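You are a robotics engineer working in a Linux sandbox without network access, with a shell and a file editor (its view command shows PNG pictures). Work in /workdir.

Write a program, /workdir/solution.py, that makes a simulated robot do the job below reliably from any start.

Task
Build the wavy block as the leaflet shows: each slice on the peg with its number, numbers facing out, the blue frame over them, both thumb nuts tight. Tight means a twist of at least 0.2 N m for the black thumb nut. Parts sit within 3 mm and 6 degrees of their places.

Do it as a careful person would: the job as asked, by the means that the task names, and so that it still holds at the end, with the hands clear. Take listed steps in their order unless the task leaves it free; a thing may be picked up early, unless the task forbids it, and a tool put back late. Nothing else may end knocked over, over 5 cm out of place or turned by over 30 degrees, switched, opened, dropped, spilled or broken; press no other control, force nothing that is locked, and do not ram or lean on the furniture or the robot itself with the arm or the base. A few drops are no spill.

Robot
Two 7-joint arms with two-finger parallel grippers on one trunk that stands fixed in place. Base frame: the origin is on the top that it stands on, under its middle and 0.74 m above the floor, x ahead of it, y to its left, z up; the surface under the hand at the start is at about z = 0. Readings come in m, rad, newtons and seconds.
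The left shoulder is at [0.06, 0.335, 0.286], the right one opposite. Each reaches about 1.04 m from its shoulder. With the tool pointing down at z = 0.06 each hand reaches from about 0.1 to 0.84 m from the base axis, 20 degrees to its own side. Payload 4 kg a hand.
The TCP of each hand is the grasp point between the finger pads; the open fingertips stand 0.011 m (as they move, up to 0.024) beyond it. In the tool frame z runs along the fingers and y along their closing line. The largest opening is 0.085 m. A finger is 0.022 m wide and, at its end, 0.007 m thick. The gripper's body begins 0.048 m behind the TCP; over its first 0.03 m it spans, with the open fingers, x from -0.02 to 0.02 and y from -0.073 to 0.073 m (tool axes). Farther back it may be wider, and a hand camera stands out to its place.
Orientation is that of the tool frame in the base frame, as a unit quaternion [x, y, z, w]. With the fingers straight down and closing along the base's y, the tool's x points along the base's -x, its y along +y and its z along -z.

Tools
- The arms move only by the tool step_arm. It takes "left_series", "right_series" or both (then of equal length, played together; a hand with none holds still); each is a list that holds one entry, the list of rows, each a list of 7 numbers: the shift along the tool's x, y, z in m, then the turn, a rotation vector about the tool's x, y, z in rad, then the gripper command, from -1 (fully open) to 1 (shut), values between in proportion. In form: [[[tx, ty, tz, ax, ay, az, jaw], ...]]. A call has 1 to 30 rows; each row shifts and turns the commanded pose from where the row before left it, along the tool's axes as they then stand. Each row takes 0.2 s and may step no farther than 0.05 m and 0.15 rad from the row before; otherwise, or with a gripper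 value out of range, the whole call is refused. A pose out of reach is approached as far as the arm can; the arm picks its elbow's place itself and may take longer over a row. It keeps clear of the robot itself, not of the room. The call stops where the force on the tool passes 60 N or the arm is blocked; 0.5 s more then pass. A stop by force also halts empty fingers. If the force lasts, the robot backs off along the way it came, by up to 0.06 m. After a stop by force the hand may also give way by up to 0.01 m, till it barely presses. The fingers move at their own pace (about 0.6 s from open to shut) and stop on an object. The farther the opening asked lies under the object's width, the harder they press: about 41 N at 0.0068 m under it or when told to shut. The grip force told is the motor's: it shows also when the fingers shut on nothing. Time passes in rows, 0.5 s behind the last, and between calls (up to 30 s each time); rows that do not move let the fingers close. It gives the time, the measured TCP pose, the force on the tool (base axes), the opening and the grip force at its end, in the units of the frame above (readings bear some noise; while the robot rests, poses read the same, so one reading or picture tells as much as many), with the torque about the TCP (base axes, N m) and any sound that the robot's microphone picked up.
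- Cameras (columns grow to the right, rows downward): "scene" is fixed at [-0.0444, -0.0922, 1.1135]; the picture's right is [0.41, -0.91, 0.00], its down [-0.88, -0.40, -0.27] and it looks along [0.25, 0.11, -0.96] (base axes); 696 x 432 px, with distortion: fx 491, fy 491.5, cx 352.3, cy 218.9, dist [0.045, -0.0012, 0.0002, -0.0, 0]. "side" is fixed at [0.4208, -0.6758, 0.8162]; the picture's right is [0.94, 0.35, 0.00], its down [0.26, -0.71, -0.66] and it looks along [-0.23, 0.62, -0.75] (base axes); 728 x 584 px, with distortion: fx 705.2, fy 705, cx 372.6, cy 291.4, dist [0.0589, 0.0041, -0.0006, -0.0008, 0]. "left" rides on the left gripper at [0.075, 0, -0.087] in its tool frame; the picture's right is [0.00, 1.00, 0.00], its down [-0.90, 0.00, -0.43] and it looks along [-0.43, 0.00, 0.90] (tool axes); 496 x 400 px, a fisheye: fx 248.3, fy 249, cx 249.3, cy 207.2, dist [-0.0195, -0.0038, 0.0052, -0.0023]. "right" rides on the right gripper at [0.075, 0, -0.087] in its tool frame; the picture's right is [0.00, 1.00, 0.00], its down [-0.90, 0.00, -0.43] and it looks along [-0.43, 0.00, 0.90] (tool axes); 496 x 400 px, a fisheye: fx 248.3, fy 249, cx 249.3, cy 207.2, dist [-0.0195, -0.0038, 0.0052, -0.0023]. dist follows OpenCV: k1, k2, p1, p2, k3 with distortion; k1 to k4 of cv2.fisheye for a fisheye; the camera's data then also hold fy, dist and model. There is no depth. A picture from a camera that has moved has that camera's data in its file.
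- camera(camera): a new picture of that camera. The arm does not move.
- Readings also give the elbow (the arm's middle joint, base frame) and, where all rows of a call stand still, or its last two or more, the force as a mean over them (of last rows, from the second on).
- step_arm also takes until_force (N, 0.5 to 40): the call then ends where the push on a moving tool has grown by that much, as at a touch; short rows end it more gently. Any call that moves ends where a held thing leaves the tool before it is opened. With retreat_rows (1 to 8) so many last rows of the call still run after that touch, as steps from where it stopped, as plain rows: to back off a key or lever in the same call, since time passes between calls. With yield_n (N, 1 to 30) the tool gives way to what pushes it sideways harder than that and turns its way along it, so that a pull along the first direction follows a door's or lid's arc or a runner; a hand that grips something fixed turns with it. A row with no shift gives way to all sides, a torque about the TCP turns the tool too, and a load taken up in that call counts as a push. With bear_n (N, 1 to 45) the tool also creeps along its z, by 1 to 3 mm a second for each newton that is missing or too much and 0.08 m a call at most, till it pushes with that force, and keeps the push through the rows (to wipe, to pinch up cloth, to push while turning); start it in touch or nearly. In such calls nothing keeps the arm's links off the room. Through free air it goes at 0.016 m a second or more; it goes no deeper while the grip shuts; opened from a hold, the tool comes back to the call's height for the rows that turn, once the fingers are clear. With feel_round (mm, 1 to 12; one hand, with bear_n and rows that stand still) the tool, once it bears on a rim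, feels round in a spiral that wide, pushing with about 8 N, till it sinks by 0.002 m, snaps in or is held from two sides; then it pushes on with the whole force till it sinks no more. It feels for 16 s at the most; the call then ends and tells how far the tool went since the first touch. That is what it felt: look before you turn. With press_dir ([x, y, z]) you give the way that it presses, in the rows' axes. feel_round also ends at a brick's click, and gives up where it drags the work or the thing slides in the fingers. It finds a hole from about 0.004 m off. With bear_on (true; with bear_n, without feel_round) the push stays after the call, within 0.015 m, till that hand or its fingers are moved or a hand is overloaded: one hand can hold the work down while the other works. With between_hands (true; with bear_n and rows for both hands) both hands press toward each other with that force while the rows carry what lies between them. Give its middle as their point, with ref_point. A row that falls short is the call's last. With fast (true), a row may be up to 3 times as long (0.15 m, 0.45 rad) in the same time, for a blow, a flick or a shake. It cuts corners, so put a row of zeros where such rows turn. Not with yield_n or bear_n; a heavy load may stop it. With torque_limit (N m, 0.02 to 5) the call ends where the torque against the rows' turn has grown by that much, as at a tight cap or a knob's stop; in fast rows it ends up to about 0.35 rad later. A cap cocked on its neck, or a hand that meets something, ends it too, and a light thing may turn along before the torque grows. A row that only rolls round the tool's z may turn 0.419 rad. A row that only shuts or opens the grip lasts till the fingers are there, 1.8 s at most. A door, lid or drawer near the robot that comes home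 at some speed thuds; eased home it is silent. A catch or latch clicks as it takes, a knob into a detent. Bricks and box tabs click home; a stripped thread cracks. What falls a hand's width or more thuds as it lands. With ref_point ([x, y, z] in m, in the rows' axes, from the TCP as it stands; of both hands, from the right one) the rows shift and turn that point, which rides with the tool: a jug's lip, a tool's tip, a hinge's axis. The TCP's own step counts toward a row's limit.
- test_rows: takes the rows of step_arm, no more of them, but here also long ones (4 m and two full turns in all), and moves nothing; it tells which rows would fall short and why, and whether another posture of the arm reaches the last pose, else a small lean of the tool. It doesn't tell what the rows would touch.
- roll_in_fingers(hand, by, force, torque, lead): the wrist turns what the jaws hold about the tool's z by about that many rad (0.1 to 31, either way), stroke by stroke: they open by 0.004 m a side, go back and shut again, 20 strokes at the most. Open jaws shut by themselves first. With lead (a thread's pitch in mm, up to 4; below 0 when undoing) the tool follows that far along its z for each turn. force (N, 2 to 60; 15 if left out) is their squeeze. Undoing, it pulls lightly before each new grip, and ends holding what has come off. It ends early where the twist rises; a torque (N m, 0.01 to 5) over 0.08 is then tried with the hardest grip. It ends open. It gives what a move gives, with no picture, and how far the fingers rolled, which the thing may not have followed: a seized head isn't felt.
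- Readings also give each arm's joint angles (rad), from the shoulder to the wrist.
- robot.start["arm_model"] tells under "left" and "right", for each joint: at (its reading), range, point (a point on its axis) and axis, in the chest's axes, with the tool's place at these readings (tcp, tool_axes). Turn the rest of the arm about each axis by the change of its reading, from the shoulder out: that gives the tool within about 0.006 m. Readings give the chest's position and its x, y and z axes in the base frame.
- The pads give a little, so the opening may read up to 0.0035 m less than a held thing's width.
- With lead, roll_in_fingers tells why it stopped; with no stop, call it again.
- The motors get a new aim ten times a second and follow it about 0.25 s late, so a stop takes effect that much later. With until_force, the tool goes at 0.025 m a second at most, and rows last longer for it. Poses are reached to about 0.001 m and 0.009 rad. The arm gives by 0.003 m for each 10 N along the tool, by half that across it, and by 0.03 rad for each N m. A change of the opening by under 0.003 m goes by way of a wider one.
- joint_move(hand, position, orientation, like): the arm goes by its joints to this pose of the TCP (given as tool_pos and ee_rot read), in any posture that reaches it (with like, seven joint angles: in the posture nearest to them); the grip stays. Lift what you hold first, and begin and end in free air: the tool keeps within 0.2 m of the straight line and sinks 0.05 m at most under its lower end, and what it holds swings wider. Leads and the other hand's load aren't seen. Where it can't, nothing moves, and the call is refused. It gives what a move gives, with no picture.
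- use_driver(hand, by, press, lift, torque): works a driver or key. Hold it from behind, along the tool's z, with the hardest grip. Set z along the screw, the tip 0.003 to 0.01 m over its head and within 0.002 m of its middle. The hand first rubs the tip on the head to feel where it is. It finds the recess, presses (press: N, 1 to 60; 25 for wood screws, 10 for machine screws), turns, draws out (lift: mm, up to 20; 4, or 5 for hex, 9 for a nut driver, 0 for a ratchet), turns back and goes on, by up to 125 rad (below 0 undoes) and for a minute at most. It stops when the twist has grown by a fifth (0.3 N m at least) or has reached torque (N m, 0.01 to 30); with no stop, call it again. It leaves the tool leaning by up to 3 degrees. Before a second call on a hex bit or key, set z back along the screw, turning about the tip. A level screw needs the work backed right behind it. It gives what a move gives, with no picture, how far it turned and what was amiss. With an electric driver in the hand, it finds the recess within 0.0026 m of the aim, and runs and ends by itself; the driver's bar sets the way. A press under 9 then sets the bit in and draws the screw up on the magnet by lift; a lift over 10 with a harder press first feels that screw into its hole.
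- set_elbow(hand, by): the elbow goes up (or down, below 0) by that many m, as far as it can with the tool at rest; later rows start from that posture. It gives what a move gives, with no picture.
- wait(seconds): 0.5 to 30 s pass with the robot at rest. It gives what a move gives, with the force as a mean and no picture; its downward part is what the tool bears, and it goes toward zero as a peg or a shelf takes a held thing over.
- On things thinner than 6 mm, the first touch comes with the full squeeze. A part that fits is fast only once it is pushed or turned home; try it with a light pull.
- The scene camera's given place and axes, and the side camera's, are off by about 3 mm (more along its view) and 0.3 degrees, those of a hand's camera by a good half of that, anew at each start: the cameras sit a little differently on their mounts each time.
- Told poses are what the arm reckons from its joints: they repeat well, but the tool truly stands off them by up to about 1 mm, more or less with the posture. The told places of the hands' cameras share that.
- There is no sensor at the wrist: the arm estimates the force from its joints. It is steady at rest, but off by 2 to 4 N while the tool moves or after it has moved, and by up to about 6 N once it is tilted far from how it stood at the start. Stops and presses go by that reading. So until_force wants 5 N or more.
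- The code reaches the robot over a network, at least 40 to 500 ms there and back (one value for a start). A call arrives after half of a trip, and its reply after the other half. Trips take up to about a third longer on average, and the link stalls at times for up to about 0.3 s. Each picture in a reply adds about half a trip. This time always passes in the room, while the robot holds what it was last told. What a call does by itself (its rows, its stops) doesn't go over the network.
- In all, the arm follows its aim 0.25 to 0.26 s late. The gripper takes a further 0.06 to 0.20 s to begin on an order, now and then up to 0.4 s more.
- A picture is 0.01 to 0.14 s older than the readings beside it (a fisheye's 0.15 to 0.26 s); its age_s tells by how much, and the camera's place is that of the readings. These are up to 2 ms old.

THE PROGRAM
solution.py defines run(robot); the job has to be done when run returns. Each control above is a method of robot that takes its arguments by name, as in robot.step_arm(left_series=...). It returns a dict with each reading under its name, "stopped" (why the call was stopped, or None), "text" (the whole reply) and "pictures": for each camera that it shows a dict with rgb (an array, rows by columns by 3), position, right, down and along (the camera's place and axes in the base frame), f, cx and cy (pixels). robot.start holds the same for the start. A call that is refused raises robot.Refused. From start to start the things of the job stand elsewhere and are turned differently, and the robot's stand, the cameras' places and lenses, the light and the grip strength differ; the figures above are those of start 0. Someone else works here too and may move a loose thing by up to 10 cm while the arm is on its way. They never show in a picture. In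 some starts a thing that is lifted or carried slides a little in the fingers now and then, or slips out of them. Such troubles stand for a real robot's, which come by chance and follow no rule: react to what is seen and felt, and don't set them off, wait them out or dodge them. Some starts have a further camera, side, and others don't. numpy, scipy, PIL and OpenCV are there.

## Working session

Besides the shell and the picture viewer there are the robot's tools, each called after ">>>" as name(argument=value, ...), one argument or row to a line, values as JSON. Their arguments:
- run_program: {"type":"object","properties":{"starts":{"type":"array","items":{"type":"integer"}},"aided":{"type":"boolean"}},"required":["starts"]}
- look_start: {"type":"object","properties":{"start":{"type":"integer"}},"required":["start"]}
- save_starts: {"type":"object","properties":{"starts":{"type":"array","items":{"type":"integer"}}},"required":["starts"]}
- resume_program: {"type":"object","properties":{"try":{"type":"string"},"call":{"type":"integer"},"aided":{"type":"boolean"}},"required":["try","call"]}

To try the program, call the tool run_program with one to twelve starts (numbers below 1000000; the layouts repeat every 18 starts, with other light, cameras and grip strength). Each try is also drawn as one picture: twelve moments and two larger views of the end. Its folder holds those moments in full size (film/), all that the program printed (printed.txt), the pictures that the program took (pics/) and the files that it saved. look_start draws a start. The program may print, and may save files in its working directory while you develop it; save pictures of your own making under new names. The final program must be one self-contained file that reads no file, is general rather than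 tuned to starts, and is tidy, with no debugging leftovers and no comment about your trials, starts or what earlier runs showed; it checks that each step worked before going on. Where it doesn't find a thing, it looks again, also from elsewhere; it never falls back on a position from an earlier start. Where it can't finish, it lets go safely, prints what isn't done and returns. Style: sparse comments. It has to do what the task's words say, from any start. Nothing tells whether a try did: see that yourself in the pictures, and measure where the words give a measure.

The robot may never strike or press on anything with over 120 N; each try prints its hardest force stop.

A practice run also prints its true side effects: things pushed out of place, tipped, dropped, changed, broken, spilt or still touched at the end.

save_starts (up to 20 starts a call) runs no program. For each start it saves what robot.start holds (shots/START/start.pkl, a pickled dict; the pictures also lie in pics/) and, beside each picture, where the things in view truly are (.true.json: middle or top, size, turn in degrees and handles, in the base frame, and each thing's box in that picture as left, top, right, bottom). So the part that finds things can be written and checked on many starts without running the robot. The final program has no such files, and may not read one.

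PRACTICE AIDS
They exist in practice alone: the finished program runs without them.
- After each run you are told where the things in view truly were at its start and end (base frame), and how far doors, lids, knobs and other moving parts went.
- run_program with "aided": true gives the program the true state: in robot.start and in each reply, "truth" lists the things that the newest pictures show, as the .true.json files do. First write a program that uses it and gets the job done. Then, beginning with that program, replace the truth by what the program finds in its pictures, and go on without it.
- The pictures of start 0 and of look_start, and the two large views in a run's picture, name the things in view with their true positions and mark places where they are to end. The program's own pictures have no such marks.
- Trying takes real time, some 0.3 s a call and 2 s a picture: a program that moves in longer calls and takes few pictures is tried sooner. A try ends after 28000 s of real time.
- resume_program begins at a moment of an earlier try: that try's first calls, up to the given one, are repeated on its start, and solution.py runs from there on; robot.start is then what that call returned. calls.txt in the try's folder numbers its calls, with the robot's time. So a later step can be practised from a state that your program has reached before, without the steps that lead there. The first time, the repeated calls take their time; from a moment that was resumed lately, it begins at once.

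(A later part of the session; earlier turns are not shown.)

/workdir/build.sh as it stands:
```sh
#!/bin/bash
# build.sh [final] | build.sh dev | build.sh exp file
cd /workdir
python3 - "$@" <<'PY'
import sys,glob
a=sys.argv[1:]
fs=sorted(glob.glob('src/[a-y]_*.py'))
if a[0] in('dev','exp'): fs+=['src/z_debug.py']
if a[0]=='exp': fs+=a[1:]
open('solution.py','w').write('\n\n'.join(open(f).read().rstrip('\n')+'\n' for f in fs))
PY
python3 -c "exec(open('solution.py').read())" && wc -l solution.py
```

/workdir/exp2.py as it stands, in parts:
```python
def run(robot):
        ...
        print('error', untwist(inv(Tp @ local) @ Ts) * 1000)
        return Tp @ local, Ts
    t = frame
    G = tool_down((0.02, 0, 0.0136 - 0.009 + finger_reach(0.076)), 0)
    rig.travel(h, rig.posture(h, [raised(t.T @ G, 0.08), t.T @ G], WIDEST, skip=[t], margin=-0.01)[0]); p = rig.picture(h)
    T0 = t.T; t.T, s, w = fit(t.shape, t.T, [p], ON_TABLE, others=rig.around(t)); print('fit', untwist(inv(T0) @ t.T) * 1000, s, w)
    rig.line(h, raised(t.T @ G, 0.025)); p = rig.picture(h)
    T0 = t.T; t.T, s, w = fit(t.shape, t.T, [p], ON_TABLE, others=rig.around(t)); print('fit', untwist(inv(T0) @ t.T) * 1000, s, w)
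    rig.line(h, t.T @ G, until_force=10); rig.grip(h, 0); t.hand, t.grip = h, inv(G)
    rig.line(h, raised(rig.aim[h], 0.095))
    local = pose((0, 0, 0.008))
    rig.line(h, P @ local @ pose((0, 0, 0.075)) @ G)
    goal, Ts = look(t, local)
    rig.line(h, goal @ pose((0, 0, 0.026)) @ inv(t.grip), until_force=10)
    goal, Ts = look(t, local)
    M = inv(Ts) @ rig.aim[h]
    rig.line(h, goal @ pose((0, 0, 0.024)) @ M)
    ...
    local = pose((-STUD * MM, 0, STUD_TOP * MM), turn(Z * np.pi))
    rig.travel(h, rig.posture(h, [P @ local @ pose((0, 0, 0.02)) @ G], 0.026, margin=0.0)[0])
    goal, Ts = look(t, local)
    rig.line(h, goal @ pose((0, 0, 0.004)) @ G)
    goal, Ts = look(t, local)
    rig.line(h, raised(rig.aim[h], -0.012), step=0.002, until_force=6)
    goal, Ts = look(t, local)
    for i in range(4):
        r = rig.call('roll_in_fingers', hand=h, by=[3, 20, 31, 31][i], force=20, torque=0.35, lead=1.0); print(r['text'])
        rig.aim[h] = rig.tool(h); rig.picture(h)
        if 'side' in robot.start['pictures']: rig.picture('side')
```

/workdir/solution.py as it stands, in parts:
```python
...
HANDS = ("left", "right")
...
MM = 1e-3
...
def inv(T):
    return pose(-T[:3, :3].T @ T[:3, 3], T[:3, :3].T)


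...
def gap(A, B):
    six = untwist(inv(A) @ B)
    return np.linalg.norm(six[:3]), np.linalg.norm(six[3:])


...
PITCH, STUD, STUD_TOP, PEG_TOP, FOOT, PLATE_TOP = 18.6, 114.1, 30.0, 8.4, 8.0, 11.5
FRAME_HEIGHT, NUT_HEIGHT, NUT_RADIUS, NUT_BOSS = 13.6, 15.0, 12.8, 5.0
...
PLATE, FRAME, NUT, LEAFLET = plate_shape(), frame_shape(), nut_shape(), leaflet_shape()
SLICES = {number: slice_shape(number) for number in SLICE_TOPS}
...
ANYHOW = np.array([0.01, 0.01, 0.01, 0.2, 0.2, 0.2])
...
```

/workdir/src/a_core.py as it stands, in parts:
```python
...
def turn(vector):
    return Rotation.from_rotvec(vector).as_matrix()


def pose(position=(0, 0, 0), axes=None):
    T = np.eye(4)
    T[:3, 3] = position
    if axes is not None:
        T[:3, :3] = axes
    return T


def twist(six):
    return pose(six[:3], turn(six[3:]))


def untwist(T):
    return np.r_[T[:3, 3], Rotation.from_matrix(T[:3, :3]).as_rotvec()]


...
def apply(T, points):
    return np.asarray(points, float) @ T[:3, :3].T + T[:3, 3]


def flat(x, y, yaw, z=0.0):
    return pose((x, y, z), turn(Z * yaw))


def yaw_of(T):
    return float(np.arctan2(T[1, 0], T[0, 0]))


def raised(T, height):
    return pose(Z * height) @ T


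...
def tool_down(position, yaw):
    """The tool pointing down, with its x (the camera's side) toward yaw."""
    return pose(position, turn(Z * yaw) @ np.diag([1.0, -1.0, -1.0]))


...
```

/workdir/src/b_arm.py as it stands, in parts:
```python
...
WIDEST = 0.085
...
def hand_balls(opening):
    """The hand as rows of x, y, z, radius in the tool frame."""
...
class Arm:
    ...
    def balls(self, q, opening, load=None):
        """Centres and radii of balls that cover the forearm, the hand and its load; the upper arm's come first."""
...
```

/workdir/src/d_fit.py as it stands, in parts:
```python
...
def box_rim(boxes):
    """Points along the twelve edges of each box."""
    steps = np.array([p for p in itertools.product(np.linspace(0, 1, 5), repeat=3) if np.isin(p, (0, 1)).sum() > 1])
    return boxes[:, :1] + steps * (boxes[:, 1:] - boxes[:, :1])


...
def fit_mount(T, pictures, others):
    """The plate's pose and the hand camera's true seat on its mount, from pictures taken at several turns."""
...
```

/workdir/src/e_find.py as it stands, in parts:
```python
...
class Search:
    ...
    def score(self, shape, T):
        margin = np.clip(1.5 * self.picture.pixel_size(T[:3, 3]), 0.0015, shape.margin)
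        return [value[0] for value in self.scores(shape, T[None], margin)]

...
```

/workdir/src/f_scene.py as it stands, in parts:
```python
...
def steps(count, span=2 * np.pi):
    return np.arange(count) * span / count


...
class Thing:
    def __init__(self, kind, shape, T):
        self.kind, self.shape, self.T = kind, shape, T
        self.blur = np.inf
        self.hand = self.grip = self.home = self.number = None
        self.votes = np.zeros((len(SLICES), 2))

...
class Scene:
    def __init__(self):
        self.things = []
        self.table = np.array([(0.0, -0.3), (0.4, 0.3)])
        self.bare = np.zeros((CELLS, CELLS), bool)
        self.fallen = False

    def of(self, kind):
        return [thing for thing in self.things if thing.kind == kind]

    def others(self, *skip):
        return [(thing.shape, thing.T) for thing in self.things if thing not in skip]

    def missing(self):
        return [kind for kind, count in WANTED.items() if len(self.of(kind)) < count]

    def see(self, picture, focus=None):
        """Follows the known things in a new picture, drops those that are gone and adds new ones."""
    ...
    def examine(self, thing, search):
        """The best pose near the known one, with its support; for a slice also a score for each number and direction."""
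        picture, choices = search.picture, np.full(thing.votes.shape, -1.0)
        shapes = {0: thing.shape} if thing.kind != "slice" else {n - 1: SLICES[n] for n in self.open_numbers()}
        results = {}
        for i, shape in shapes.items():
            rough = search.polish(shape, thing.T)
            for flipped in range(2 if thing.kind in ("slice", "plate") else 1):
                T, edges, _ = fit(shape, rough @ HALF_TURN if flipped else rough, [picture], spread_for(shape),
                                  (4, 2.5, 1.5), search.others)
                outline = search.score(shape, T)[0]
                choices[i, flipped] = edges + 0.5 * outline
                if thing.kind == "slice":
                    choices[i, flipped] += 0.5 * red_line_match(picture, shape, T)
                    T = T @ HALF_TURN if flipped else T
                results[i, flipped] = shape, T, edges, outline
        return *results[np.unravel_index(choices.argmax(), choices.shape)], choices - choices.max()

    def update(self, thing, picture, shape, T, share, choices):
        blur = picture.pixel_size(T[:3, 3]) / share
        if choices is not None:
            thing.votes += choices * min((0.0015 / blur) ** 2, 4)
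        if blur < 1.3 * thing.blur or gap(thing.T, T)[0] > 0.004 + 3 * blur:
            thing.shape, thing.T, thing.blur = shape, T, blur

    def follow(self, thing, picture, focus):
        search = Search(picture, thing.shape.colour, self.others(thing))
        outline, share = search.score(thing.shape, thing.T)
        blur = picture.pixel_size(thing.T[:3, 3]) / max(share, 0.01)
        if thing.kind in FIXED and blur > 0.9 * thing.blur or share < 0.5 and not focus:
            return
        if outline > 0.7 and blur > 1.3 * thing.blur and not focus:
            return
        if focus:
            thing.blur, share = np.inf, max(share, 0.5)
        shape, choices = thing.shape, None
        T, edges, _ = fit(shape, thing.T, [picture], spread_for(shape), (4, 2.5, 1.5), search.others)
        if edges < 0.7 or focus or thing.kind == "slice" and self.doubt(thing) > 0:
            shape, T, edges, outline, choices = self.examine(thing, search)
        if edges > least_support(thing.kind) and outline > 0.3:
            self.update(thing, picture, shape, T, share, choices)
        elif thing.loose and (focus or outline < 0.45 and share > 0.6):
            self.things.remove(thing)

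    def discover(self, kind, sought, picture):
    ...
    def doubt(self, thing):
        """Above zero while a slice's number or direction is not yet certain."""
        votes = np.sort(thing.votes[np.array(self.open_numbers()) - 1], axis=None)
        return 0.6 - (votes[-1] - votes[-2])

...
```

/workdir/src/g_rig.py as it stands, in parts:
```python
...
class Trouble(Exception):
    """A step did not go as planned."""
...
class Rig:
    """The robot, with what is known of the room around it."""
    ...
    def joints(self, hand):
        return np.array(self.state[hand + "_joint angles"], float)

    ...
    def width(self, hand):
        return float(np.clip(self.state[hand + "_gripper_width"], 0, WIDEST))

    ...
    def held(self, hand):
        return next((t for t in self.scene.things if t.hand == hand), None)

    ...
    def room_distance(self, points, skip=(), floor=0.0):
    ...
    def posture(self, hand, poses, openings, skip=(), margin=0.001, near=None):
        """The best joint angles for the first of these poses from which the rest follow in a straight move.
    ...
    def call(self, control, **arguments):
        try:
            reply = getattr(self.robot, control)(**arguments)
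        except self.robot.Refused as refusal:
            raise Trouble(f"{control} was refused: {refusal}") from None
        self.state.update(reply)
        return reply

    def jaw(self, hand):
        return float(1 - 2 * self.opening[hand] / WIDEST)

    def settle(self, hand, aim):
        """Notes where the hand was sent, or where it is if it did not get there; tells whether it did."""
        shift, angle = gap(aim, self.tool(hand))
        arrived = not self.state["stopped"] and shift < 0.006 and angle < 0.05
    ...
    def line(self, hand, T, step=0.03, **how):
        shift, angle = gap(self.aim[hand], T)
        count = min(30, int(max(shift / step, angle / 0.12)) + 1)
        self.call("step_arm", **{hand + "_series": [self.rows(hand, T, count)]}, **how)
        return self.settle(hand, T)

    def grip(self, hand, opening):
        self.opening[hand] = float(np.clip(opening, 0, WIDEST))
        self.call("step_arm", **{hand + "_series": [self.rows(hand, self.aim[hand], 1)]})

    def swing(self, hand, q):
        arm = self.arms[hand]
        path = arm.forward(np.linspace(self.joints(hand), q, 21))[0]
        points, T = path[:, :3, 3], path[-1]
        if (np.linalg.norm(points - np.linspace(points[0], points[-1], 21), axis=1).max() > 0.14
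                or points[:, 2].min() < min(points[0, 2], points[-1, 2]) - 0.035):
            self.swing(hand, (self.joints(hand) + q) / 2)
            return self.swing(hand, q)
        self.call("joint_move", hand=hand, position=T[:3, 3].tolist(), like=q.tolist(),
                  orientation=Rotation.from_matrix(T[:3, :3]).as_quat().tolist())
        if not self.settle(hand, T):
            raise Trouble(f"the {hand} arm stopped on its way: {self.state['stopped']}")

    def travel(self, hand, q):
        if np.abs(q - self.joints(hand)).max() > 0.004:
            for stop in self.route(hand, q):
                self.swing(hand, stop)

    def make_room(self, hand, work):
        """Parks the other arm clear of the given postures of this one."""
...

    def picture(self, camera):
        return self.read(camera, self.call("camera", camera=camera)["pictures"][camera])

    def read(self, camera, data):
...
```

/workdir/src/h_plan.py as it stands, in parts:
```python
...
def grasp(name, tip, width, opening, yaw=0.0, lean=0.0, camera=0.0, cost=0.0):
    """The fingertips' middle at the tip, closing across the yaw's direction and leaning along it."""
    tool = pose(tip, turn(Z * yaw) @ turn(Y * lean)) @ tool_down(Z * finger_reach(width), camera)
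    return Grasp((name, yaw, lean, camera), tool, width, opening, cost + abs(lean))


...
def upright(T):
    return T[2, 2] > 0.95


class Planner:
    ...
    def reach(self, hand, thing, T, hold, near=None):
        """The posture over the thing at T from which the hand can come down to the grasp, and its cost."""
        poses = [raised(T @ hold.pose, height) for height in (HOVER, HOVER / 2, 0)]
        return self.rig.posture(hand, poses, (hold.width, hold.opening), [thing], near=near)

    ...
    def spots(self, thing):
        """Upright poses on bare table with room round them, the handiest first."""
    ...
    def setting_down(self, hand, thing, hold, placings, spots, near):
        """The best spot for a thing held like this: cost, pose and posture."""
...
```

```bash
cd /workdir && cat > src/i_job.py <<'E'
# ---------------------------------------------------------------- the job

IN_HAND = np.array([0.01, 0.003, 0.01, 0.05, 0.2, 0.05])
PLATE_PLAY = np.array([0.001, 0.001, 0.001, 0.004, 0.004, 0.004])
PEGS = {n: pose(X * (n - 4.5) * PITCH * MM) for n in SLICES}
FRAME_SEAT = pose(Z * FOOT * MM)
NUT_SEATS = [pose(np.array([side * STUD, 0, FOOT + FRAME_HEIGHT]) * MM) for side in (-1, 1)]
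NUT_TORQUE = 0.45
ATTEMPTS = 8


class Changed(Trouble):
    """The thing is not where, or not what, the plan took it for."""


class Job:
    def __init__(self, robot):
        self.scene = Scene()
        self.rig = Rig(robot, self.scene)
        self.planner = Planner(self.rig)
        self.plate_for = {}
        self.tight = set()

    @property
    def plate(self):
        return self.scene.of("plate")[0]

    def build(self):
        for camera in ("scene", *HANDS):
            self.scene.see(self.rig.read(camera, self.rig.state["pictures"][camera]))
        self.search(lambda: self.scene.of("plate") and self.scene.of("leaflet"))
        if not self.scene.of("plate"):
            raise Trouble("the base plate was not found")
        for hand in HANDS:
            self.persist(self.calibrate, hand)
        self.search(lambda: not self.scene.missing())
        for number in SLICES:
            self.persist(self.add_slice, number)
        self.persist(self.add_frame)
        for _ in NUT_SEATS:
            self.persist(self.add_nut)

    def persist(self, step, *arguments):
        for attempt in range(ATTEMPTS):
            try:
                return step(*arguments)
            except Trouble as trouble:
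                if attempt == ATTEMPTS - 1:
                    raise
                print(f"trying again: {trouble}")
                self.free_hands()

    def undone(self):
        placed = [t.number or t.kind for t in self.scene.things if t.home is not None]
        left = [f"slice {n}" for n in SLICES if n not in placed] + ["the frame"] * ("frame" not in placed)
        return left + ["a thumb nut"] * (len(NUT_SEATS) - len(self.tight))

    # Looking

    def look(self, camera, focus=None):
        picture = self.rig.picture(camera)
        self.scene.see(picture, focus)
        return picture

    def lookouts(self):
        """Tool poses from which the hands' cameras cover the table."""
        views = [(0.3, 0.0, 0.0), (0.3, 0.9, 0.0), (0.3, -0.8, 0.0), (0.35, 0.4, np.pi), (0.35, -0.5, np.pi),
                 (0.27, 1.7, 0.0), (0.4, -1.1, 0.6), (0.3, 0.5, 1.6), (0.3, -0.4, -1.6)]
        for (radius, bearing, camera), (hand, side) in itertools.product(views, zip(HANDS, (1, -1))):
            place = self.rig.arms[hand].shoulder * (1, 1, 0) + radius * turn(Z * side * bearing) @ X
            yield hand, tool_down(place + Z * 0.3, side * (bearing + camera))

    def search(self, found, near=None):
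        """Looks from one place after another, the nearest first, until what is wanted has been found."""
        views = list(self.lookouts())
        if near is not None:
            views.sort(key=lambda view: np.linalg.norm(view[1][:3, 3] - near))
        for hand, T in views:
            if found():
                return
            q, cost = self.rig.posture(hand, [T], (WIDEST,))
            if cost < np.inf:
                try:
                    self.rig.go(hand, q)
                except Trouble:
                    continue
                self.look(hand)
                if not found():
                    self.look("scene")

    def find(self, kind, number=None):
        def candidates():
            return [t for t in self.scene.of(kind) if t.loose and t.number == number]

        if not candidates():
            self.look("scene")
            self.search(candidates, self.scene.last_seen)
        if not candidates():
            raise Trouble(f"{kind} {number or ''} was not found")
        return min(candidates(), key=lambda t: t.blur)

    def calibrate(self, hand):
        """Measures the plate, and the camera's seat on the hand, from four sides."""
        rig, plate, postures = self.rig, self.plate, []
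        for yaw in steps(4):
            options = [plate.T @ pose((shift, 0, 0.12)) @ flat(0, 0, yaw) @ tool_down(-0.02 * X, 0) for shift in (0, 0.04, -0.04)]
            options = [rig.posture(hand, [T], (WIDEST,)) for T in options]
            postures += [q for q, cost in options if cost < np.inf][:1]
        if len(postures) < 3:
            raise Trouble(f"the {hand} hand cannot reach over the plate")
        postures.sort(key=lambda q: q[6], reverse=bool(rig.joints(hand)[6] > 0))
        rig.make_room(hand, postures)
        pictures = []
        for q in postures:
            rig.travel(hand, q)
            pictures.append(rig.picture(hand) if pictures else self.look(hand))
        T, mount, support = fit_mount(plate.T, pictures, self.scene.others(plate))
        if support < 0.7:
            raise Trouble(f"the {hand} camera does not see the plate clearly")
        plate.T, plate.blur, self.plate_for[hand], rig.mount[hand] = T, 0.0, T, mount
        self.look("scene")

    def adopt(self, hand):
        """The arms disagree a little on where things are; takes this one's word."""
        self.plate.T = self.plate_for[hand]
        for thing in self.scene.things:
            if thing.home is not None:
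                thing.T = self.plate.T @ thing.home

    def plate_in(self, picture):
        T, support, _ = fit(PLATE, self.plate.T, [picture], PLATE_PLAY, (3, 2, 1.5), self.scene.others(self.plate))
        return T if support > 0.45 else self.plate.T

    # Taking and letting go

    def fetch(self, thing, plan):
        rig, hand, hold = self.rig, plan.hand, plan.grasp
        self.adopt(hand)
        planned, number = thing.T, thing.number
        rig.go(hand, plan.pick, hold.opening)
        self.look(hand, thing)
        shift, angle = gap(planned, thing.T)
        if thing not in self.scene.things or thing.number != number or shift > 0.02 or angle > 0.25:
            raise Changed(f"the {thing.kind} is not as it seemed")
        if self.planner.reach(hand, thing, thing.T, hold)[1] == np.inf:
            raise Changed(f"no room for the hand at the {thing.kind}")
        fingers = hand_balls(hold.opening)
        lowest = (apply(thing.T @ hold.pose, fingers[:, :3])[:, 2] - fingers[:, 3]).min()
        top = apply(thing.T, box_rim(thing.shape.hull))[..., 2].max()
        for height in (top + 0.008 - lowest, 0):
            if not rig.line(hand, raised(thing.T @ hold.pose, height), **({} if height else {"until_force": 10})):
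                raise Trouble(f"the fingers met something over the {thing.kind}")
            planned, picture = thing.T, rig.picture(hand)
            self.scene.follow(thing, picture, True)
            shift, angle = gap(planned, thing.T)
            if thing not in self.scene.things or shift > 0.004 or angle > 0.08:
                raise Changed(f"the {thing.kind} has moved")
        rig.grip(hand, 0)
        if abs(rig.width(hand) - hold.width) > 0.003:
            rig.grip(hand, hold.opening)
            raise Trouble(f"the fingers did not close on the {thing.kind} as they should")
        thing.hand, thing.grip, thing.hold = hand, inv(hold.pose), hold
        rig.line(hand, raised(rig.aim[hand], HOVER))

    def measure_grip(self, thing, picture):
        """Finds where the thing sits in the fingers, in case it has slid."""
        tool, best = picture.tool, (None, -1.0)
        slides = [(0, 0, 0)] + sorted(itertools.product((0, -0.005, 0.005), (0, 0.005, 0.01), (0, -0.17, 0.17)),
                                      key=lambda slide: np.count_nonzero(slide))[1:]
        for x, z, angle in slides:
            T, support, _ = fit(thing.shape, tool @ twist([x, 0, z, 0, angle, 0]) @ thing.grip, [picture], IN_HAND,
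                                axes=tool[:3, :3])
            best = max(best, (T, support), key=lambda result: result[1])
            if best[1] > 0.7:
                break
        if best[1] < 0.45:
            return False
        thing.T, thing.grip = best[0], inv(tool) @ best[0]
        return True

    def release(self, thing, T):
        rig, hand = self.rig, thing.hand
        thing.hand, thing.T, thing.blur = None, T, 0.001
        rig.grip(hand, min(thing.hold.opening, thing.hold.width + 0.014))
        rig.line(hand, raised(rig.aim[hand], HOVER))

    def set_down(self, thing, spot, place):
        rig, hand = self.rig, thing.hand
        rig.go(hand, place)
        picture = self.look(hand)
        if rig.room_distance(apply(spot, thing.shape.balls[:, :3]), floor=-1).min() < 0.018:
            raise Changed("the free spot is taken")
        if thing.kind != "nut":
            self.measure_grip(thing, picture)
        rig.line(hand, raised(spot, 0.015) @ inv(thing.grip))
        if thing.kind != "nut":
            self.measure_grip(thing, rig.picture(hand))
        rig.line(hand, raised(spot, 0.008) @ inv(thing.grip))
        rig.line(hand, raised(rig.aim[hand], -0.012), step=0.003, until_force=6)
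        self.release(thing, spot)

    def free_hands(self):
        """Lifts the hands clear and sets down what they hold."""
        rig = self.rig
        for hand in HANDS:
            thing, rise = rig.held(hand), 0.13 - rig.tool(hand)[2, 3]
            rig.aim[hand] = rig.tool(hand)
            if rise > 0.02:
                rig.line(hand, raised(rig.aim[hand], rise), step=0.02)
            if thing:
                hold = thing.hold._replace(pose=inv(thing.grip))
                _, spot, place = self.planner.setting_down(hand, thing, hold, None, self.planner.spots(thing), None)
                if spot is None:
                    raise Trouble(f"no free spot for the {thing.kind}")
                self.set_down(thing, spot, place)

    def bring(self, kind, number, homes):
        """Gets the thing into a hand and over its home on the plate."""
        for _ in range(ATTEMPTS):
            thing = self.find(kind, number)
            plan = self.planner.plan(thing, homes)
            try:
                self.fetch(thing, plan)
            except Changed as change:
                print(f"planning anew: {change}")
                self.free_hands()
                self.look(plan.hand)
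                continue
            except Trouble:
                self.planner.failures[thing, plan.hand, plan.grasp.name] += 1
                raise
            if plan.final:
                self.rig.go(plan.hand, plan.place)
                return thing, inv(self.plate.T) @ plan.goal
            self.set_down(thing, plan.goal, plan.place)
        raise Trouble(f"the {kind} could not be picked up")

    # Fitting

    def sight(self, thing, home):
        """The thing's home as the hand's camera sees it, and the commanded tool pose in the thing's frame."""
        picture = self.rig.picture(thing.hand)
        if not self.measure_grip(thing, picture):
            raise Trouble(f"the {thing.kind} cannot be made out in the fingers")
        shift, angle = gap(inv(thing.grip), thing.hold.pose)
        if angle > 0.4 or shift > 0.015:
            raise Trouble(f"the {thing.kind} has slid too far in the fingers")
        return self.plate_in(picture) @ home, inv(thing.T) @ self.rig.aim[thing.hand]

    def line_up(self, thing, home, height):
        for _ in range(3):
            goal, tool = self.sight(thing, home)
            error = untwist(inv(goal @ pose(Z * height)) @ thing.T)
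            self.rig.line(thing.hand, goal @ pose(Z * height) @ tool)
            if np.linalg.norm(error[:2]) < 0.0012 and np.linalg.norm(error[3:]) < 0.02:
                break

    def press_home(self, thing, home, height):
        """Lowers the lined-up thing from the given height and tells whether it has come to sit on its home."""
        hand = thing.hand
        self.rig.line(hand, raised(self.rig.aim[hand], -height - 0.003), step=0.003, until_force=9)
        goal, _ = self.sight(thing, home)
        error = untwist(inv(goal) @ thing.T)
        return np.abs(error[:3]).max() < 0.002 and np.linalg.norm(error[3:]) < 0.06

    def seat(self, thing, home, height):
        for _ in range(4):
            self.line_up(thing, home, height)
            if self.press_home(thing, home, height):
                break
            rise = height - (inv(self.plate.T @ home) @ thing.T)[2, 3]
            self.rig.line(thing.hand, raised(self.rig.aim[thing.hand], max(rise, 0.002)))
        else:
            raise Trouble(f"the {thing.kind} does not go onto its place")
        hand = thing.hand
        self.release(thing, self.plate.T @ home)
        picture = self.rig.picture(hand)
        goal = self.plate_in(picture) @ home
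        T, support, _ = fit(thing.shape, goal, [picture], ANYHOW, others=self.scene.others(thing, self.plate))
        shift, angle = gap(goal, T)
        if support < 0.4 or shift > 0.003 or angle > 0.08:
            thing.T = T
            raise Trouble(f"the {thing.kind} did not stay on its place")
        thing.home = home

    def add_slice(self, number):
        thing, home = self.bring("slice", number, [PEGS[number]])
        goal, tool = self.sight(thing, home)
        self.rig.line(thing.hand, goal @ pose((0.004, 0, 0.08)) @ tool)
        self.rig.line(thing.hand, goal @ pose((0.003, 0, 0.013)) @ tool, until_force=10)
        self.seat(thing, home, 0.011)

    def add_frame(self):
        thing, home = self.bring("frame", None, [FRAME_SEAT])
        self.line_up(thing, home, 0.067)
        if not self.rig.line(thing.hand, raised(self.rig.aim[thing.hand], -0.041), until_force=9):
            raise Trouble("the frame does not pass over the slices")
        self.seat(thing, home, 0.026)

    # The nuts

    def measure_nut(self, nut, picture):
        shift, contrast = find_hole(picture, picture.tool @ nut.grip, (0.007, 0.007))
        if contrast < 0.1:
            raise Trouble("the nut cannot be made out in the fingers")
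        nut.grip = nut.grip @ pose(shift)
        nut.T = picture.tool @ nut.grip

    def start_nut(self, nut, home):
        """Sets the nut on its stud and turns it until the thread holds."""
        rig, hand = self.rig, nut.hand
        tip = home @ pose(Z * (STUD_TOP - FOOT - FRAME_HEIGHT) * MM)
        rig.line(hand, self.plate.T @ tip @ pose(Z * 0.012) @ inv(nut.grip))
        for _ in range(2):
            picture = rig.picture(hand)
            self.measure_nut(nut, picture)
            rig.line(hand, self.plate_in(picture) @ tip @ pose(Z * 0.005) @ inv(nut.T) @ rig.aim[hand])
        rig.line(hand, raised(rig.aim[hand], -0.011), step=0.002, until_force=6)
        rig.twirl(hand, 4.0, nut.grip[:3, 3])
        return not rig.line(hand, raised(rig.aim[hand], 0.004), step=0.001, until_force=6)

    def add_nut(self):
        seats = [seat for seat in NUT_SEATS
                 if not any(t.home is not None and gap(t.home, seat)[0] < 0.01 for t in self.scene.of("nut"))]
        nut, home = self.bring("nut", None, seats)
        rig, hand = self.rig, nut.hand
        if not self.start_nut(nut, home):
            raise Trouble("the nut's thread did not catch")
        nut.hand, nut.home, nut.T = None, home, self.plate.T @ home
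        rig.aim[hand] = rig.tool(hand)
        for _ in range(6):
            reply = rig.call("roll_in_fingers", hand=hand, by=31, force=20, torque=NUT_TORQUE, lead=1.0)
            if "torque" in (reply["stopped"] or ""):
                self.tight.add(nut)
                break
        rig.aim[hand], rig.opening[hand] = rig.tool(hand), rig.width(hand)
        rig.picture(hand)
        rig.line(hand, raised(rig.aim[hand], HOVER))
        rig.picture(hand)


def run(robot):
    job = Job(robot)
    try:
        job.build()
    except Trouble as trouble:
        print(f"giving up: {trouble}")
    try:
        job.free_hands()
    except Trouble as trouble:
        print(f"the hands could not be cleared: {trouble}")
    print("not done: " + ", ".join(job.undone()) if job.undone() else "the block is built")
E
python3 - <<'E'
def sub(f,a,b,n=1):
    s=open(f).read(); assert a in s,(f,a); open(f,'w').write(s.replace(a,b) if n==0 else s.replace(a,b,n))
f='/workdir/src/f_scene.py'
sub(f,'self.hand = self.grip = self.home = self.number = None','self.hand = self.grip = self.hold = self.home = self.number = None')
sub(f,'''        self.fallen = False
''','''        self.fallen, self.last_seen = False, None
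''')
sub(f,'if edges < 0.7 or focus or thing.kind','if edges < 0.7 or thing.kind')
sub(f,'''            self.things.remove(thing)
''','''            self.forget(thing)

    def forget(self, thing):
        self.things.remove(thing)
        self.last_seen = thing.middle
''')
sub(f,'''        if edges < 0.7 or thing.kind''','''        outline = search.score(shape, T)[0]
        if edges < 0.7 or thing.kind''')
f='/workdir/src/g_rig.py'
sub(f,'''        self.state.update(reply)
        return reply
''','''        self.state.update(reply)
        for thing in self.scene.things:
            if thing.hand and self.width(thing.hand) < thing.hold.width - 0.008:
                hand, thing.T = thing.hand, self.tool(thing.hand) @ thing.grip
                self.scene.forget(thing)
                self.scene.fallen, self.aim[hand] = True, self.tool(hand)
                raise Trouble(f"the {thing.kind} slipped out of the fingers")
        return reply
''')
sub(f,'''    def swing(self''','''    def twirl(self, hand, angle, axis_point):
        """Turns the hand about a line along its z while it bears down lightly."""
        count = int(angle / 0.14) + 1
        rows = [[0, 0, 0, 0, 0, angle / count, self.jaw(hand)]] * count
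        self.call("step_arm", **{hand + "_series": [rows]}, bear_n=5, torque_limit=0.4, ref_point=axis_point.tolist())
        self.aim[hand] = self.tool(hand)

    def swing(self''')
sub(f,'''    def picture(self''','''    def go(self, hand, q, opening=None):
        self.make_room(hand, [q])
        if opening is not None and abs(opening - self.width(hand)) > 0.003:
            self.grip(hand, opening)
        self.travel(hand, q)

    def picture(self''')
E
cat > src/z_debug.py <<'E'
import pickle, time, traceback
np.set_printoptions(precision=4, suppress=True, linewidth=220)
_read, _call = Rig.read, Rig.call
_n = [0, 0]
def _mm(T):
    v = untwist(T); return f'[{v[0]*1e3:.1f} {v[1]*1e3:.1f} {v[2]*1e3:.1f} | {np.degrees(v[3]):.1f} {np.degrees(v[4]):.1f} {np.degrees(v[5]):.1f}]'
def _things(sc):
    return [dict(kind=t.kind, number=t.number, T=t.T, hand=t.hand, grip=t.grip, home=t.home, blur=t.blur, votes=t.votes.copy(), hold=t.hold and tuple(t.hold),
                 shape=next((n for n in SLICES if SLICES[n] is t.shape), None)) for t in sc.things]
def _dread(self, camera, data):
    p = _read(self, camera, data)
    _n[0] += 1
    pickle.dump(dict(data=data, balls=p.balls, hand=p.hand, T=p.T, state={k: v for k, v in self.state.items() if k not in ('pictures',)}, aim=self.aim, mount=self.mount, opening=self.opening,
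                     things=_things(self.scene), table=self.scene.table, bare=self.scene.bare, fallen=self.scene.fallen, call=_n[1], plate_for=_job[0].plate_for if _job else {}), open(f'p{_n[0]:03d}.pkl', 'wb'))
    print(f'   picture p{_n[0]:03d} {camera} (#{_n[1]}) cpu={time.process_time():.0f}')
    return p
def _dcall(self, control, **a):
    _n[1] += 1
    robot = self.robot
    class Spy:
        Refused = robot.Refused
        def __getattr__(_, name):
            def f(**a):
                r = getattr(robot, name)(**a)
                h = a.get('hand') or ('left' if 'left_series' in a else 'right')
                if control != 'camera':
                    extra = {k: v for k, v in a.items() if not k.endswith('series') and k not in ('hand', 'position', 'orientation', 'like', 'ref_point')}
                    known = ('stopped', 'text', 'time_s', 'truth', 'pictures', 'chest position', 'chest axes')
                    more = {k: v for k, v in r.items() if k not in known and not k.startswith(('left_', 'right_')) and 'joints allow' not in k}
                    print(f"   #{_n[1]} {r.get('time_s')} {control} {h} {extra or ''} p={r.get(h + '_tool_pos')} F={r.get(h + '_ft_force')} w={r.get(h + '_gripper_width')} q7={r.get(h + '_joint angles')[6]}",
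                          r['stopped'] or '', more or '')
                return r
            return f
    self.robot = Spy()
    try: return _call(self, control, **a)
    finally: self.robot = robot
Rig.read, Rig.call = _dread, _dcall
_job = []
def _wrap(cls, name, before=None, after=None):
    f = getattr(cls, name)
    def g(self, *a, **k):
        c = before(self, *a, **k) if before else None
        r = f(self, *a, **k)
        if after: after(self, r, c, *a, **k)
        return r
    setattr(cls, name, g)
def _desc(t): return f'{t.kind}{t.number or ""}({t.T[0,3]:.3f},{t.T[1,3]:.3f},{np.degrees(yaw_of(t.T)):.0f}{"" if upright(t.T) or t.kind == "leaflet" else " LYING"})'
_wrap(Job, '__init__', after=lambda s, r, c, *a: _job.append(s))
def _seen(s, r, c, *a, **k):
    new = [_desc(t) for t in s.things if t not in c]; gone = [_desc(t) for t in c if t not in s.things]
    if new or gone: print('     see: new', new, 'gone', gone, 'missing', s.missing())
_wrap(Scene, 'see', lambda s, *a, **k: list(s.things), _seen)
def _followed(s, r, c, t, p, focus):
    if focus: print(f'     follow {_desc(t)} moved {_mm(inv(c) @ t.T)} there={t in s.things}' + (f' doubt={s.doubt(t):.2f}' if t.kind == 'slice' else ''), 'support %.2f' % _last[0])
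_wrap(Scene, 'follow', lambda s, t, *a: t.T, _followed)
_wrap(Planner, 'plan', after=lambda s, p, c, t, h: print(f'PLAN {_desc(t)} {p.hand} {p.grasp.name} final={p.final} goal={p.goal[:2,3]} q={p.pick} -> {p.place}'))
_fit, _last = fit, [0, 0]
def fit(*a, **k):
    r = _fit(*a, **k); _last[0] = r[1]; _last[1] += 1; return r
_wrap(Job, 'measure_grip', lambda s, t, p: (t.grip, _last[1]), lambda s, r, c, t, p: print(f'     grip {r} off nominal {_mm(t.hold.pose @ t.grip)} support {_last[0]:.2f} fits {_last[1] - c[1]}'))
_wrap(Job, 'plate_in', after=lambda s, r, c, p: print(f'     plate {_mm(inv(s.plate.T) @ r)} support {_last[0]:.2f}'))
_wrap(Job, 'sight', after=lambda s, r, c, t, h: print(f'     error {_mm(inv(r[0]) @ t.T)}'))
_wrap(Job, 'seat', after=lambda s, r, c, t, *a: print(f'SEATED {_desc(t)} support {_last[0]:.2f}'))
_wrap(Job, 'calibrate', after=lambda s, r, c, h: print(f'CALIBRATED {h} plate {_mm(s.plate.T)} mount {_mm(s.rig.mount[h])}'))
_find_hole = find_hole
def find_hole(*a):
    r = _find_hole(*a); print(f'     hole {r[0] * 1000} contrast {r[1]:.2f}'); return r
_run = run
def run(robot):
    try: _run(robot)
    except Exception:
        print(traceback.format_exc()); raise
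E
./build.sh dev
```

```text
1744 solution.py
```

>>> run_program(
  starts=[0,2],
)

```text
start 0: the program ran to its end; ended at 879 s after 639 calls; force stops 0; side effects: none; picture: runs/007_start0/film.png
truly, at the start (base frame, m): block slice middle [0.488, -0.202, 0.026], turned 75.0 degrees; block slice middle [0.113, 0.08, 0.022], turned -122.0 degrees; block slice middle [0.194, -0.174, 0.029], turned 64.0 degrees; block slice middle [0.347, 0.303, 0.034], turned -67.0 degrees; block slice middle [0.435, -0.287, 0.035], turned 168.0 degrees; block slice middle [0.281, -0.225, 0.034], turned -123.0 degrees; block slice middle [0.334, 0.42, 0.029], turned -28.0 degrees; block slice middle [0.202, 0.449, 0.027], turned 51.0 degrees; blue clamp frame middle [0.423, 0.06, 0.007], turned -88.0 degrees; black thumb nut middle [0.199, 0.213, 0.008], turned -46.0 degrees; black thumb nut middle [0.176, -0.241, 0.008], turned -80.0 degrees; leaflet middle [0.583, 0.048, 0.133], turned -90.0 degrees; filament spool middle [0.605, -0.41, 0.033], turned 90.0 degrees
truly, at the end (base frame, m): block slice middle [0.29, 0.125, 0.038], turned -90.0 degrees; block slice middle [0.29, 0.106, 0.034], turned -90.0 degrees; block slice middle [0.29, 0.088, 0.041], turned -90.0 degrees; block slice middle [0.29, 0.069, 0.046], turned -90.0 degrees; block slice middle [0.29, 0.051, 0.047], turned -90.0 degrees; block slice middle [0.29, 0.032, 0.046], turned -90.0 degrees; block slice middle [0.29, 0.013, 0.041], turned -90.0 degrees; block slice middle [0.29, -0.005, 0.039], turned -90.0 degrees; blue clamp frame middle [0.41, -0.266, 0.007], turned -180.0 degrees; black thumb nut middle [0.199, 0.213, 0.008], turned -46.0 degrees; black thumb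 nut middle [0.176, -0.241, 0.008], turned -80.0 degrees; filament spool middle [0.605, -0.41, 0.033], turned 90.0 degrees; leaflet middle [0.583, 0.048, 0.133], turned -90.0 degrees
.16 fits 27
     plate [-0.3 -0.3 -0.2 | -0.0 0.0 -0.0] support 0.90
     error [-0.1 0.4 25.4 | 1.8 -0.3 0.0]
   #625 859.6 step_arm left  p=[0.2911, 0.0404, 0.0661] F=[0.5, -0.2, 0.0] w=0.0759 q7=0.691  
   picture p219 left (#626) cpu=80
     grip True off nominal [1.1 -0.6 0.1 | 0.4 0.7 -0.1] support 0.15 fits 27
     plate [-0.7 -0.6 -0.5 | -0.0 0.0 -0.0] support 0.85
     error [0.3 -0.0 26.5 | -0.5 0.3 0.1]
   #627 861.1 step_arm left  p=[0.2906, 0.0411, 0.0659] F=[0.9, 0.0, 0.1] w=0.0759 q7=0.691  
   #628 864.0 step_arm left {'until_force': 9} p=[0.2908, 0.041, 0.0404] F=[0.7, 0.7, 1.3] w=0.0759 q7=0.668 stopped in row 10 (left hand): the force on the tool changed by as much as was asked; the commanded pose now lies on the row's line, as far along as the tool got {'stopped in row 10 (left hand)': "the force on the tool changed by as much as was asked; the commanded pose now lies on the row's line, as far along as the tool got"}
   picture p220 left (#629) cpu=81
     grip False off nominal [1.1 -0.6 0.1 | 0.4 0.7 -0.1] support 0.11 fits 27
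giving up: the frame cannot be made out in the fingers
   #630 866.1 step_arm left  p=[0.2907, 0.0423, 0.1304] F=[0.6, -0.5, 0.8] w=0.0759 q7=0.675  
   #631 869.9 joint_move left  p=[0.2884, -0.2057, 0.1478] F=[1.8, 0.8, 0.0] w=0.0759 q7=1.597  
   #632 872.1 joint_move left  p=[0.3911, -0.267, 0.1097] F=[0.6, -0.7, 1.0] w=0.0759 q7=2.068  
   picture p221 left (#633) cpu=81
     grip True off nominal [0.9 -0.3 -0.3 | 0.2 0.1 -0.3] support 0.80 fits 1
   #634 873.8 step_arm left  p=[0.3906, -0.2661, 0.0342] F=[0.8, 0.4, 0.3] w=0.0759 q7=2.058  
   picture p222 left (#635) cpu=81
     grip True off nominal [0.9 -0.3 -0.3 | 0.3 0.1 -0.2] support 0.83 fits 1
   #636 875.0 step_arm left  p=[0.3908, -0.2667, 0.0277] F=[1.8, 0.7, -0.3] w=0.0759 q7=2.058  
   #637 876.8 step_arm left {'until_force': 6} p=[0.3907, -0.2663, 0.0207] F=[0.4, 1.6, 2.9] w=0.0759 q7=2.056 stopped in row 4 (left hand): the force on the tool changed by as much as was asked; the commanded pose now lies on the row's line, as far along as the tool got {'stopped in row 4 (left hand)': "the force on the tool changed by as much as was asked; the commanded pose now lies on the row's line, as far along as the tool got"}
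   #638 877.8 step_arm left  p=[0.3908, -0.2664, 0.0207] F=[0.7, 1.1, 1.4] w=0.0851 q7=2.056  
   #639 879.3 step_arm left  p=[0.3905, -0.266, 0.1098] F=[0.6, 0.3, 0.4] w=0.0851 q7=2.054  
not done: the frame, a thumb nut, a thumb nut

start 2: the program ran to its end; ended at 649 s after 507 calls; force stops 0; side effects: none; picture: runs/007_start2/film.png
truly, at the start (base frame, m): block slice middle [0.517, -0.174, 0.026], turned 117.0 degrees; block slice middle [0.287, 0.278, 0.022], turned -82.0 degrees; block slice middle [0.216, -0.302, 0.029], turned 150.0 degrees; block slice middle [0.444, 0.398, 0.034], turned -80.0 degrees; block slice middle [0.162, 0.036, 0.035], turned -141.0 degrees; block slice middle [0.218, -0.151, 0.034], turned -111.0 degrees; block slice middle [0.324, 0.446, 0.029], turned 72.0 degrees; block slice middle [0.16, 0.144, 0.027], turned 172.0 degrees; blue clamp frame middle [0.424, 0.041, 0.007], turned -87.0 degrees; black thumb nut middle [0.066, 0.183, 0.008], turned 147.0 degrees; black thumb nut middle [0.141, -0.229, 0.008], turned 115.0 degrees; leaflet middle [0.6, 0.098, 0.133], turned -84.0 degrees; filament spool middle [0.605, -0.41, 0.033], turned 90.0 degrees
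truly, at the end (base frame, m): block slice middle [0.29, 0.125, 0.038], turned -90.0 degrees; block slice middle [0.29, 0.107, 0.034], turned -90.0 degrees; block slice middle [0.29, 0.088, 0.041], turned -90.0 degrees; block slice middle [0.29, 0.069, 0.046], turned -90.0 degrees; block slice middle [0.29, 0.051, 0.047], turned -90.0 degrees; block slice middle [0.29, 0.032, 0.046], turned -90.0 degrees; block slice middle [0.29, 0.013, 0.041], turned -90.0 degrees; block slice middle [0.29, -0.005, 0.039], turned -90.0 degrees; blue clamp frame middle [0.381, -0.199, 0.007], turned 0.0 degrees; black thumb nut middle [0.066, 0.183, 0.008], turned 147.0 degrees; black thumb nut middle [0.141, -0.229, 0.008], turned 115.0 degrees; filament spool middle [0.605, -0.41, 0.033], turned 90.0 degrees; leaflet middle [0.6, 0.098, 0.133], turned -84.0 degrees; filament spool middle [0.605, 0.53, 0.033], turned 90.0 degrees
 -0.0 0.1 -0.0] support 0.91
     error [0.9 1.4 67.5 | 0.3 0.1 0.0]
   #493 630.9 step_arm right  p=[0.2909, 0.0806, 0.1082] F=[0.4, -0.9, -1.7] w=0.0759 q7=0.503  
   #494 633.1 step_arm right {'until_force': 9} p=[0.29, 0.08, 0.067] F=[-1.1, 0.6, -1.6] w=0.0759 q7=0.497  
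   picture p176 right (#495) cpu=51
     grip True off nominal [-0.3 -0.1 -0.6 | 0.2 0.2 0.2] support 0.16 fits 27
     plate [0.2 0.1 0.1 | 0.0 0.1 -0.0] support 0.89
     error [-0.7 0.1 25.9 | 0.7 0.3 0.1]
   #496 634.4 step_arm right  p=[0.2898, 0.0813, 0.0671] F=[-2.1, 0.9, -0.7] w=0.0759 q7=0.494  
   #497 637.2 step_arm right {'until_force': 9} p=[0.2906, 0.0813, 0.042] F=[-1.4, -1.4, 1.0] w=0.0759 q7=0.489 stopped in row 10 (right hand): the force on the tool changed by as much as was asked; the commanded pose now lies on the row's line, as far along as the tool got {'stopped in row 10 (right hand)': "the force on the tool changed by as much as was asked; the commanded pose now lies on the row's line, as far along as the tool got"}
   picture p177 right (#498) cpu=51
     grip False off nominal [-0.3 -0.1 -0.6 | 0.2 0.2 0.2] support 0.12 fits 27
giving up: the frame cannot be made out in the fingers
   #499 639.3 step_arm right  p=[0.2901, 0.0812, 0.13] F=[0.5, 1.0, -2.5] w=0.0759 q7=0.485  
   #500 642.8 joint_move right  p=[0.4, -0.2001, 0.1097] F=[-0.4, -0.9, -2.5] w=0.0759 q7=-0.384  
   picture p178 right (#501) cpu=52
     grip True off nominal [-0.4 -0.1 -0.6 | -0.1 0.1 0.1] support 0.77 fits 1
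   #502 644.5 step_arm right  p=[0.4008, -0.1997, 0.0348] F=[-1.9, 0.4, -1.2] w=0.0759 q7=-0.38  
   picture p179 right (#503) cpu=52
     grip True off nominal [-0.5 -0.2 -0.6 | 0.1 0.0 0.2] support 0.79 fits 1
   #504 645.4 step_arm right  p=[0.4004, -0.2001, 0.0274] F=[-2.4, -0.5, 1.5] w=0.0759 q7=-0.379  
   #505 646.8 step_arm right {'until_force': 6} p=[0.4007, -0.1995, 0.0218] F=[-1.3, 0.3, 0.3] w=0.0759 q7=-0.38 stopped in row 4 (right hand): the force on the tool changed by as much as was asked; the commanded pose now lies on the row's line, as far along as the tool got {'stopped in row 4 (right hand)': "the force on the tool changed by as much as was asked; the commanded pose now lies on the row's line, as far along as the tool got"}
   #506 647.8 step_arm right  p=[0.4007, -0.1995, 0.0218] F=[0.0, 0.4, 0.3] w=0.0853 q7=-0.38  
   #507 649.1 step_arm right  p=[0.4005, -0.1994, 0.1124] F=[-1.2, 0.6, -1.5] w=0.0853 q7=-0.379  
not done: the frame, a thumb nut, a thumb nut
```

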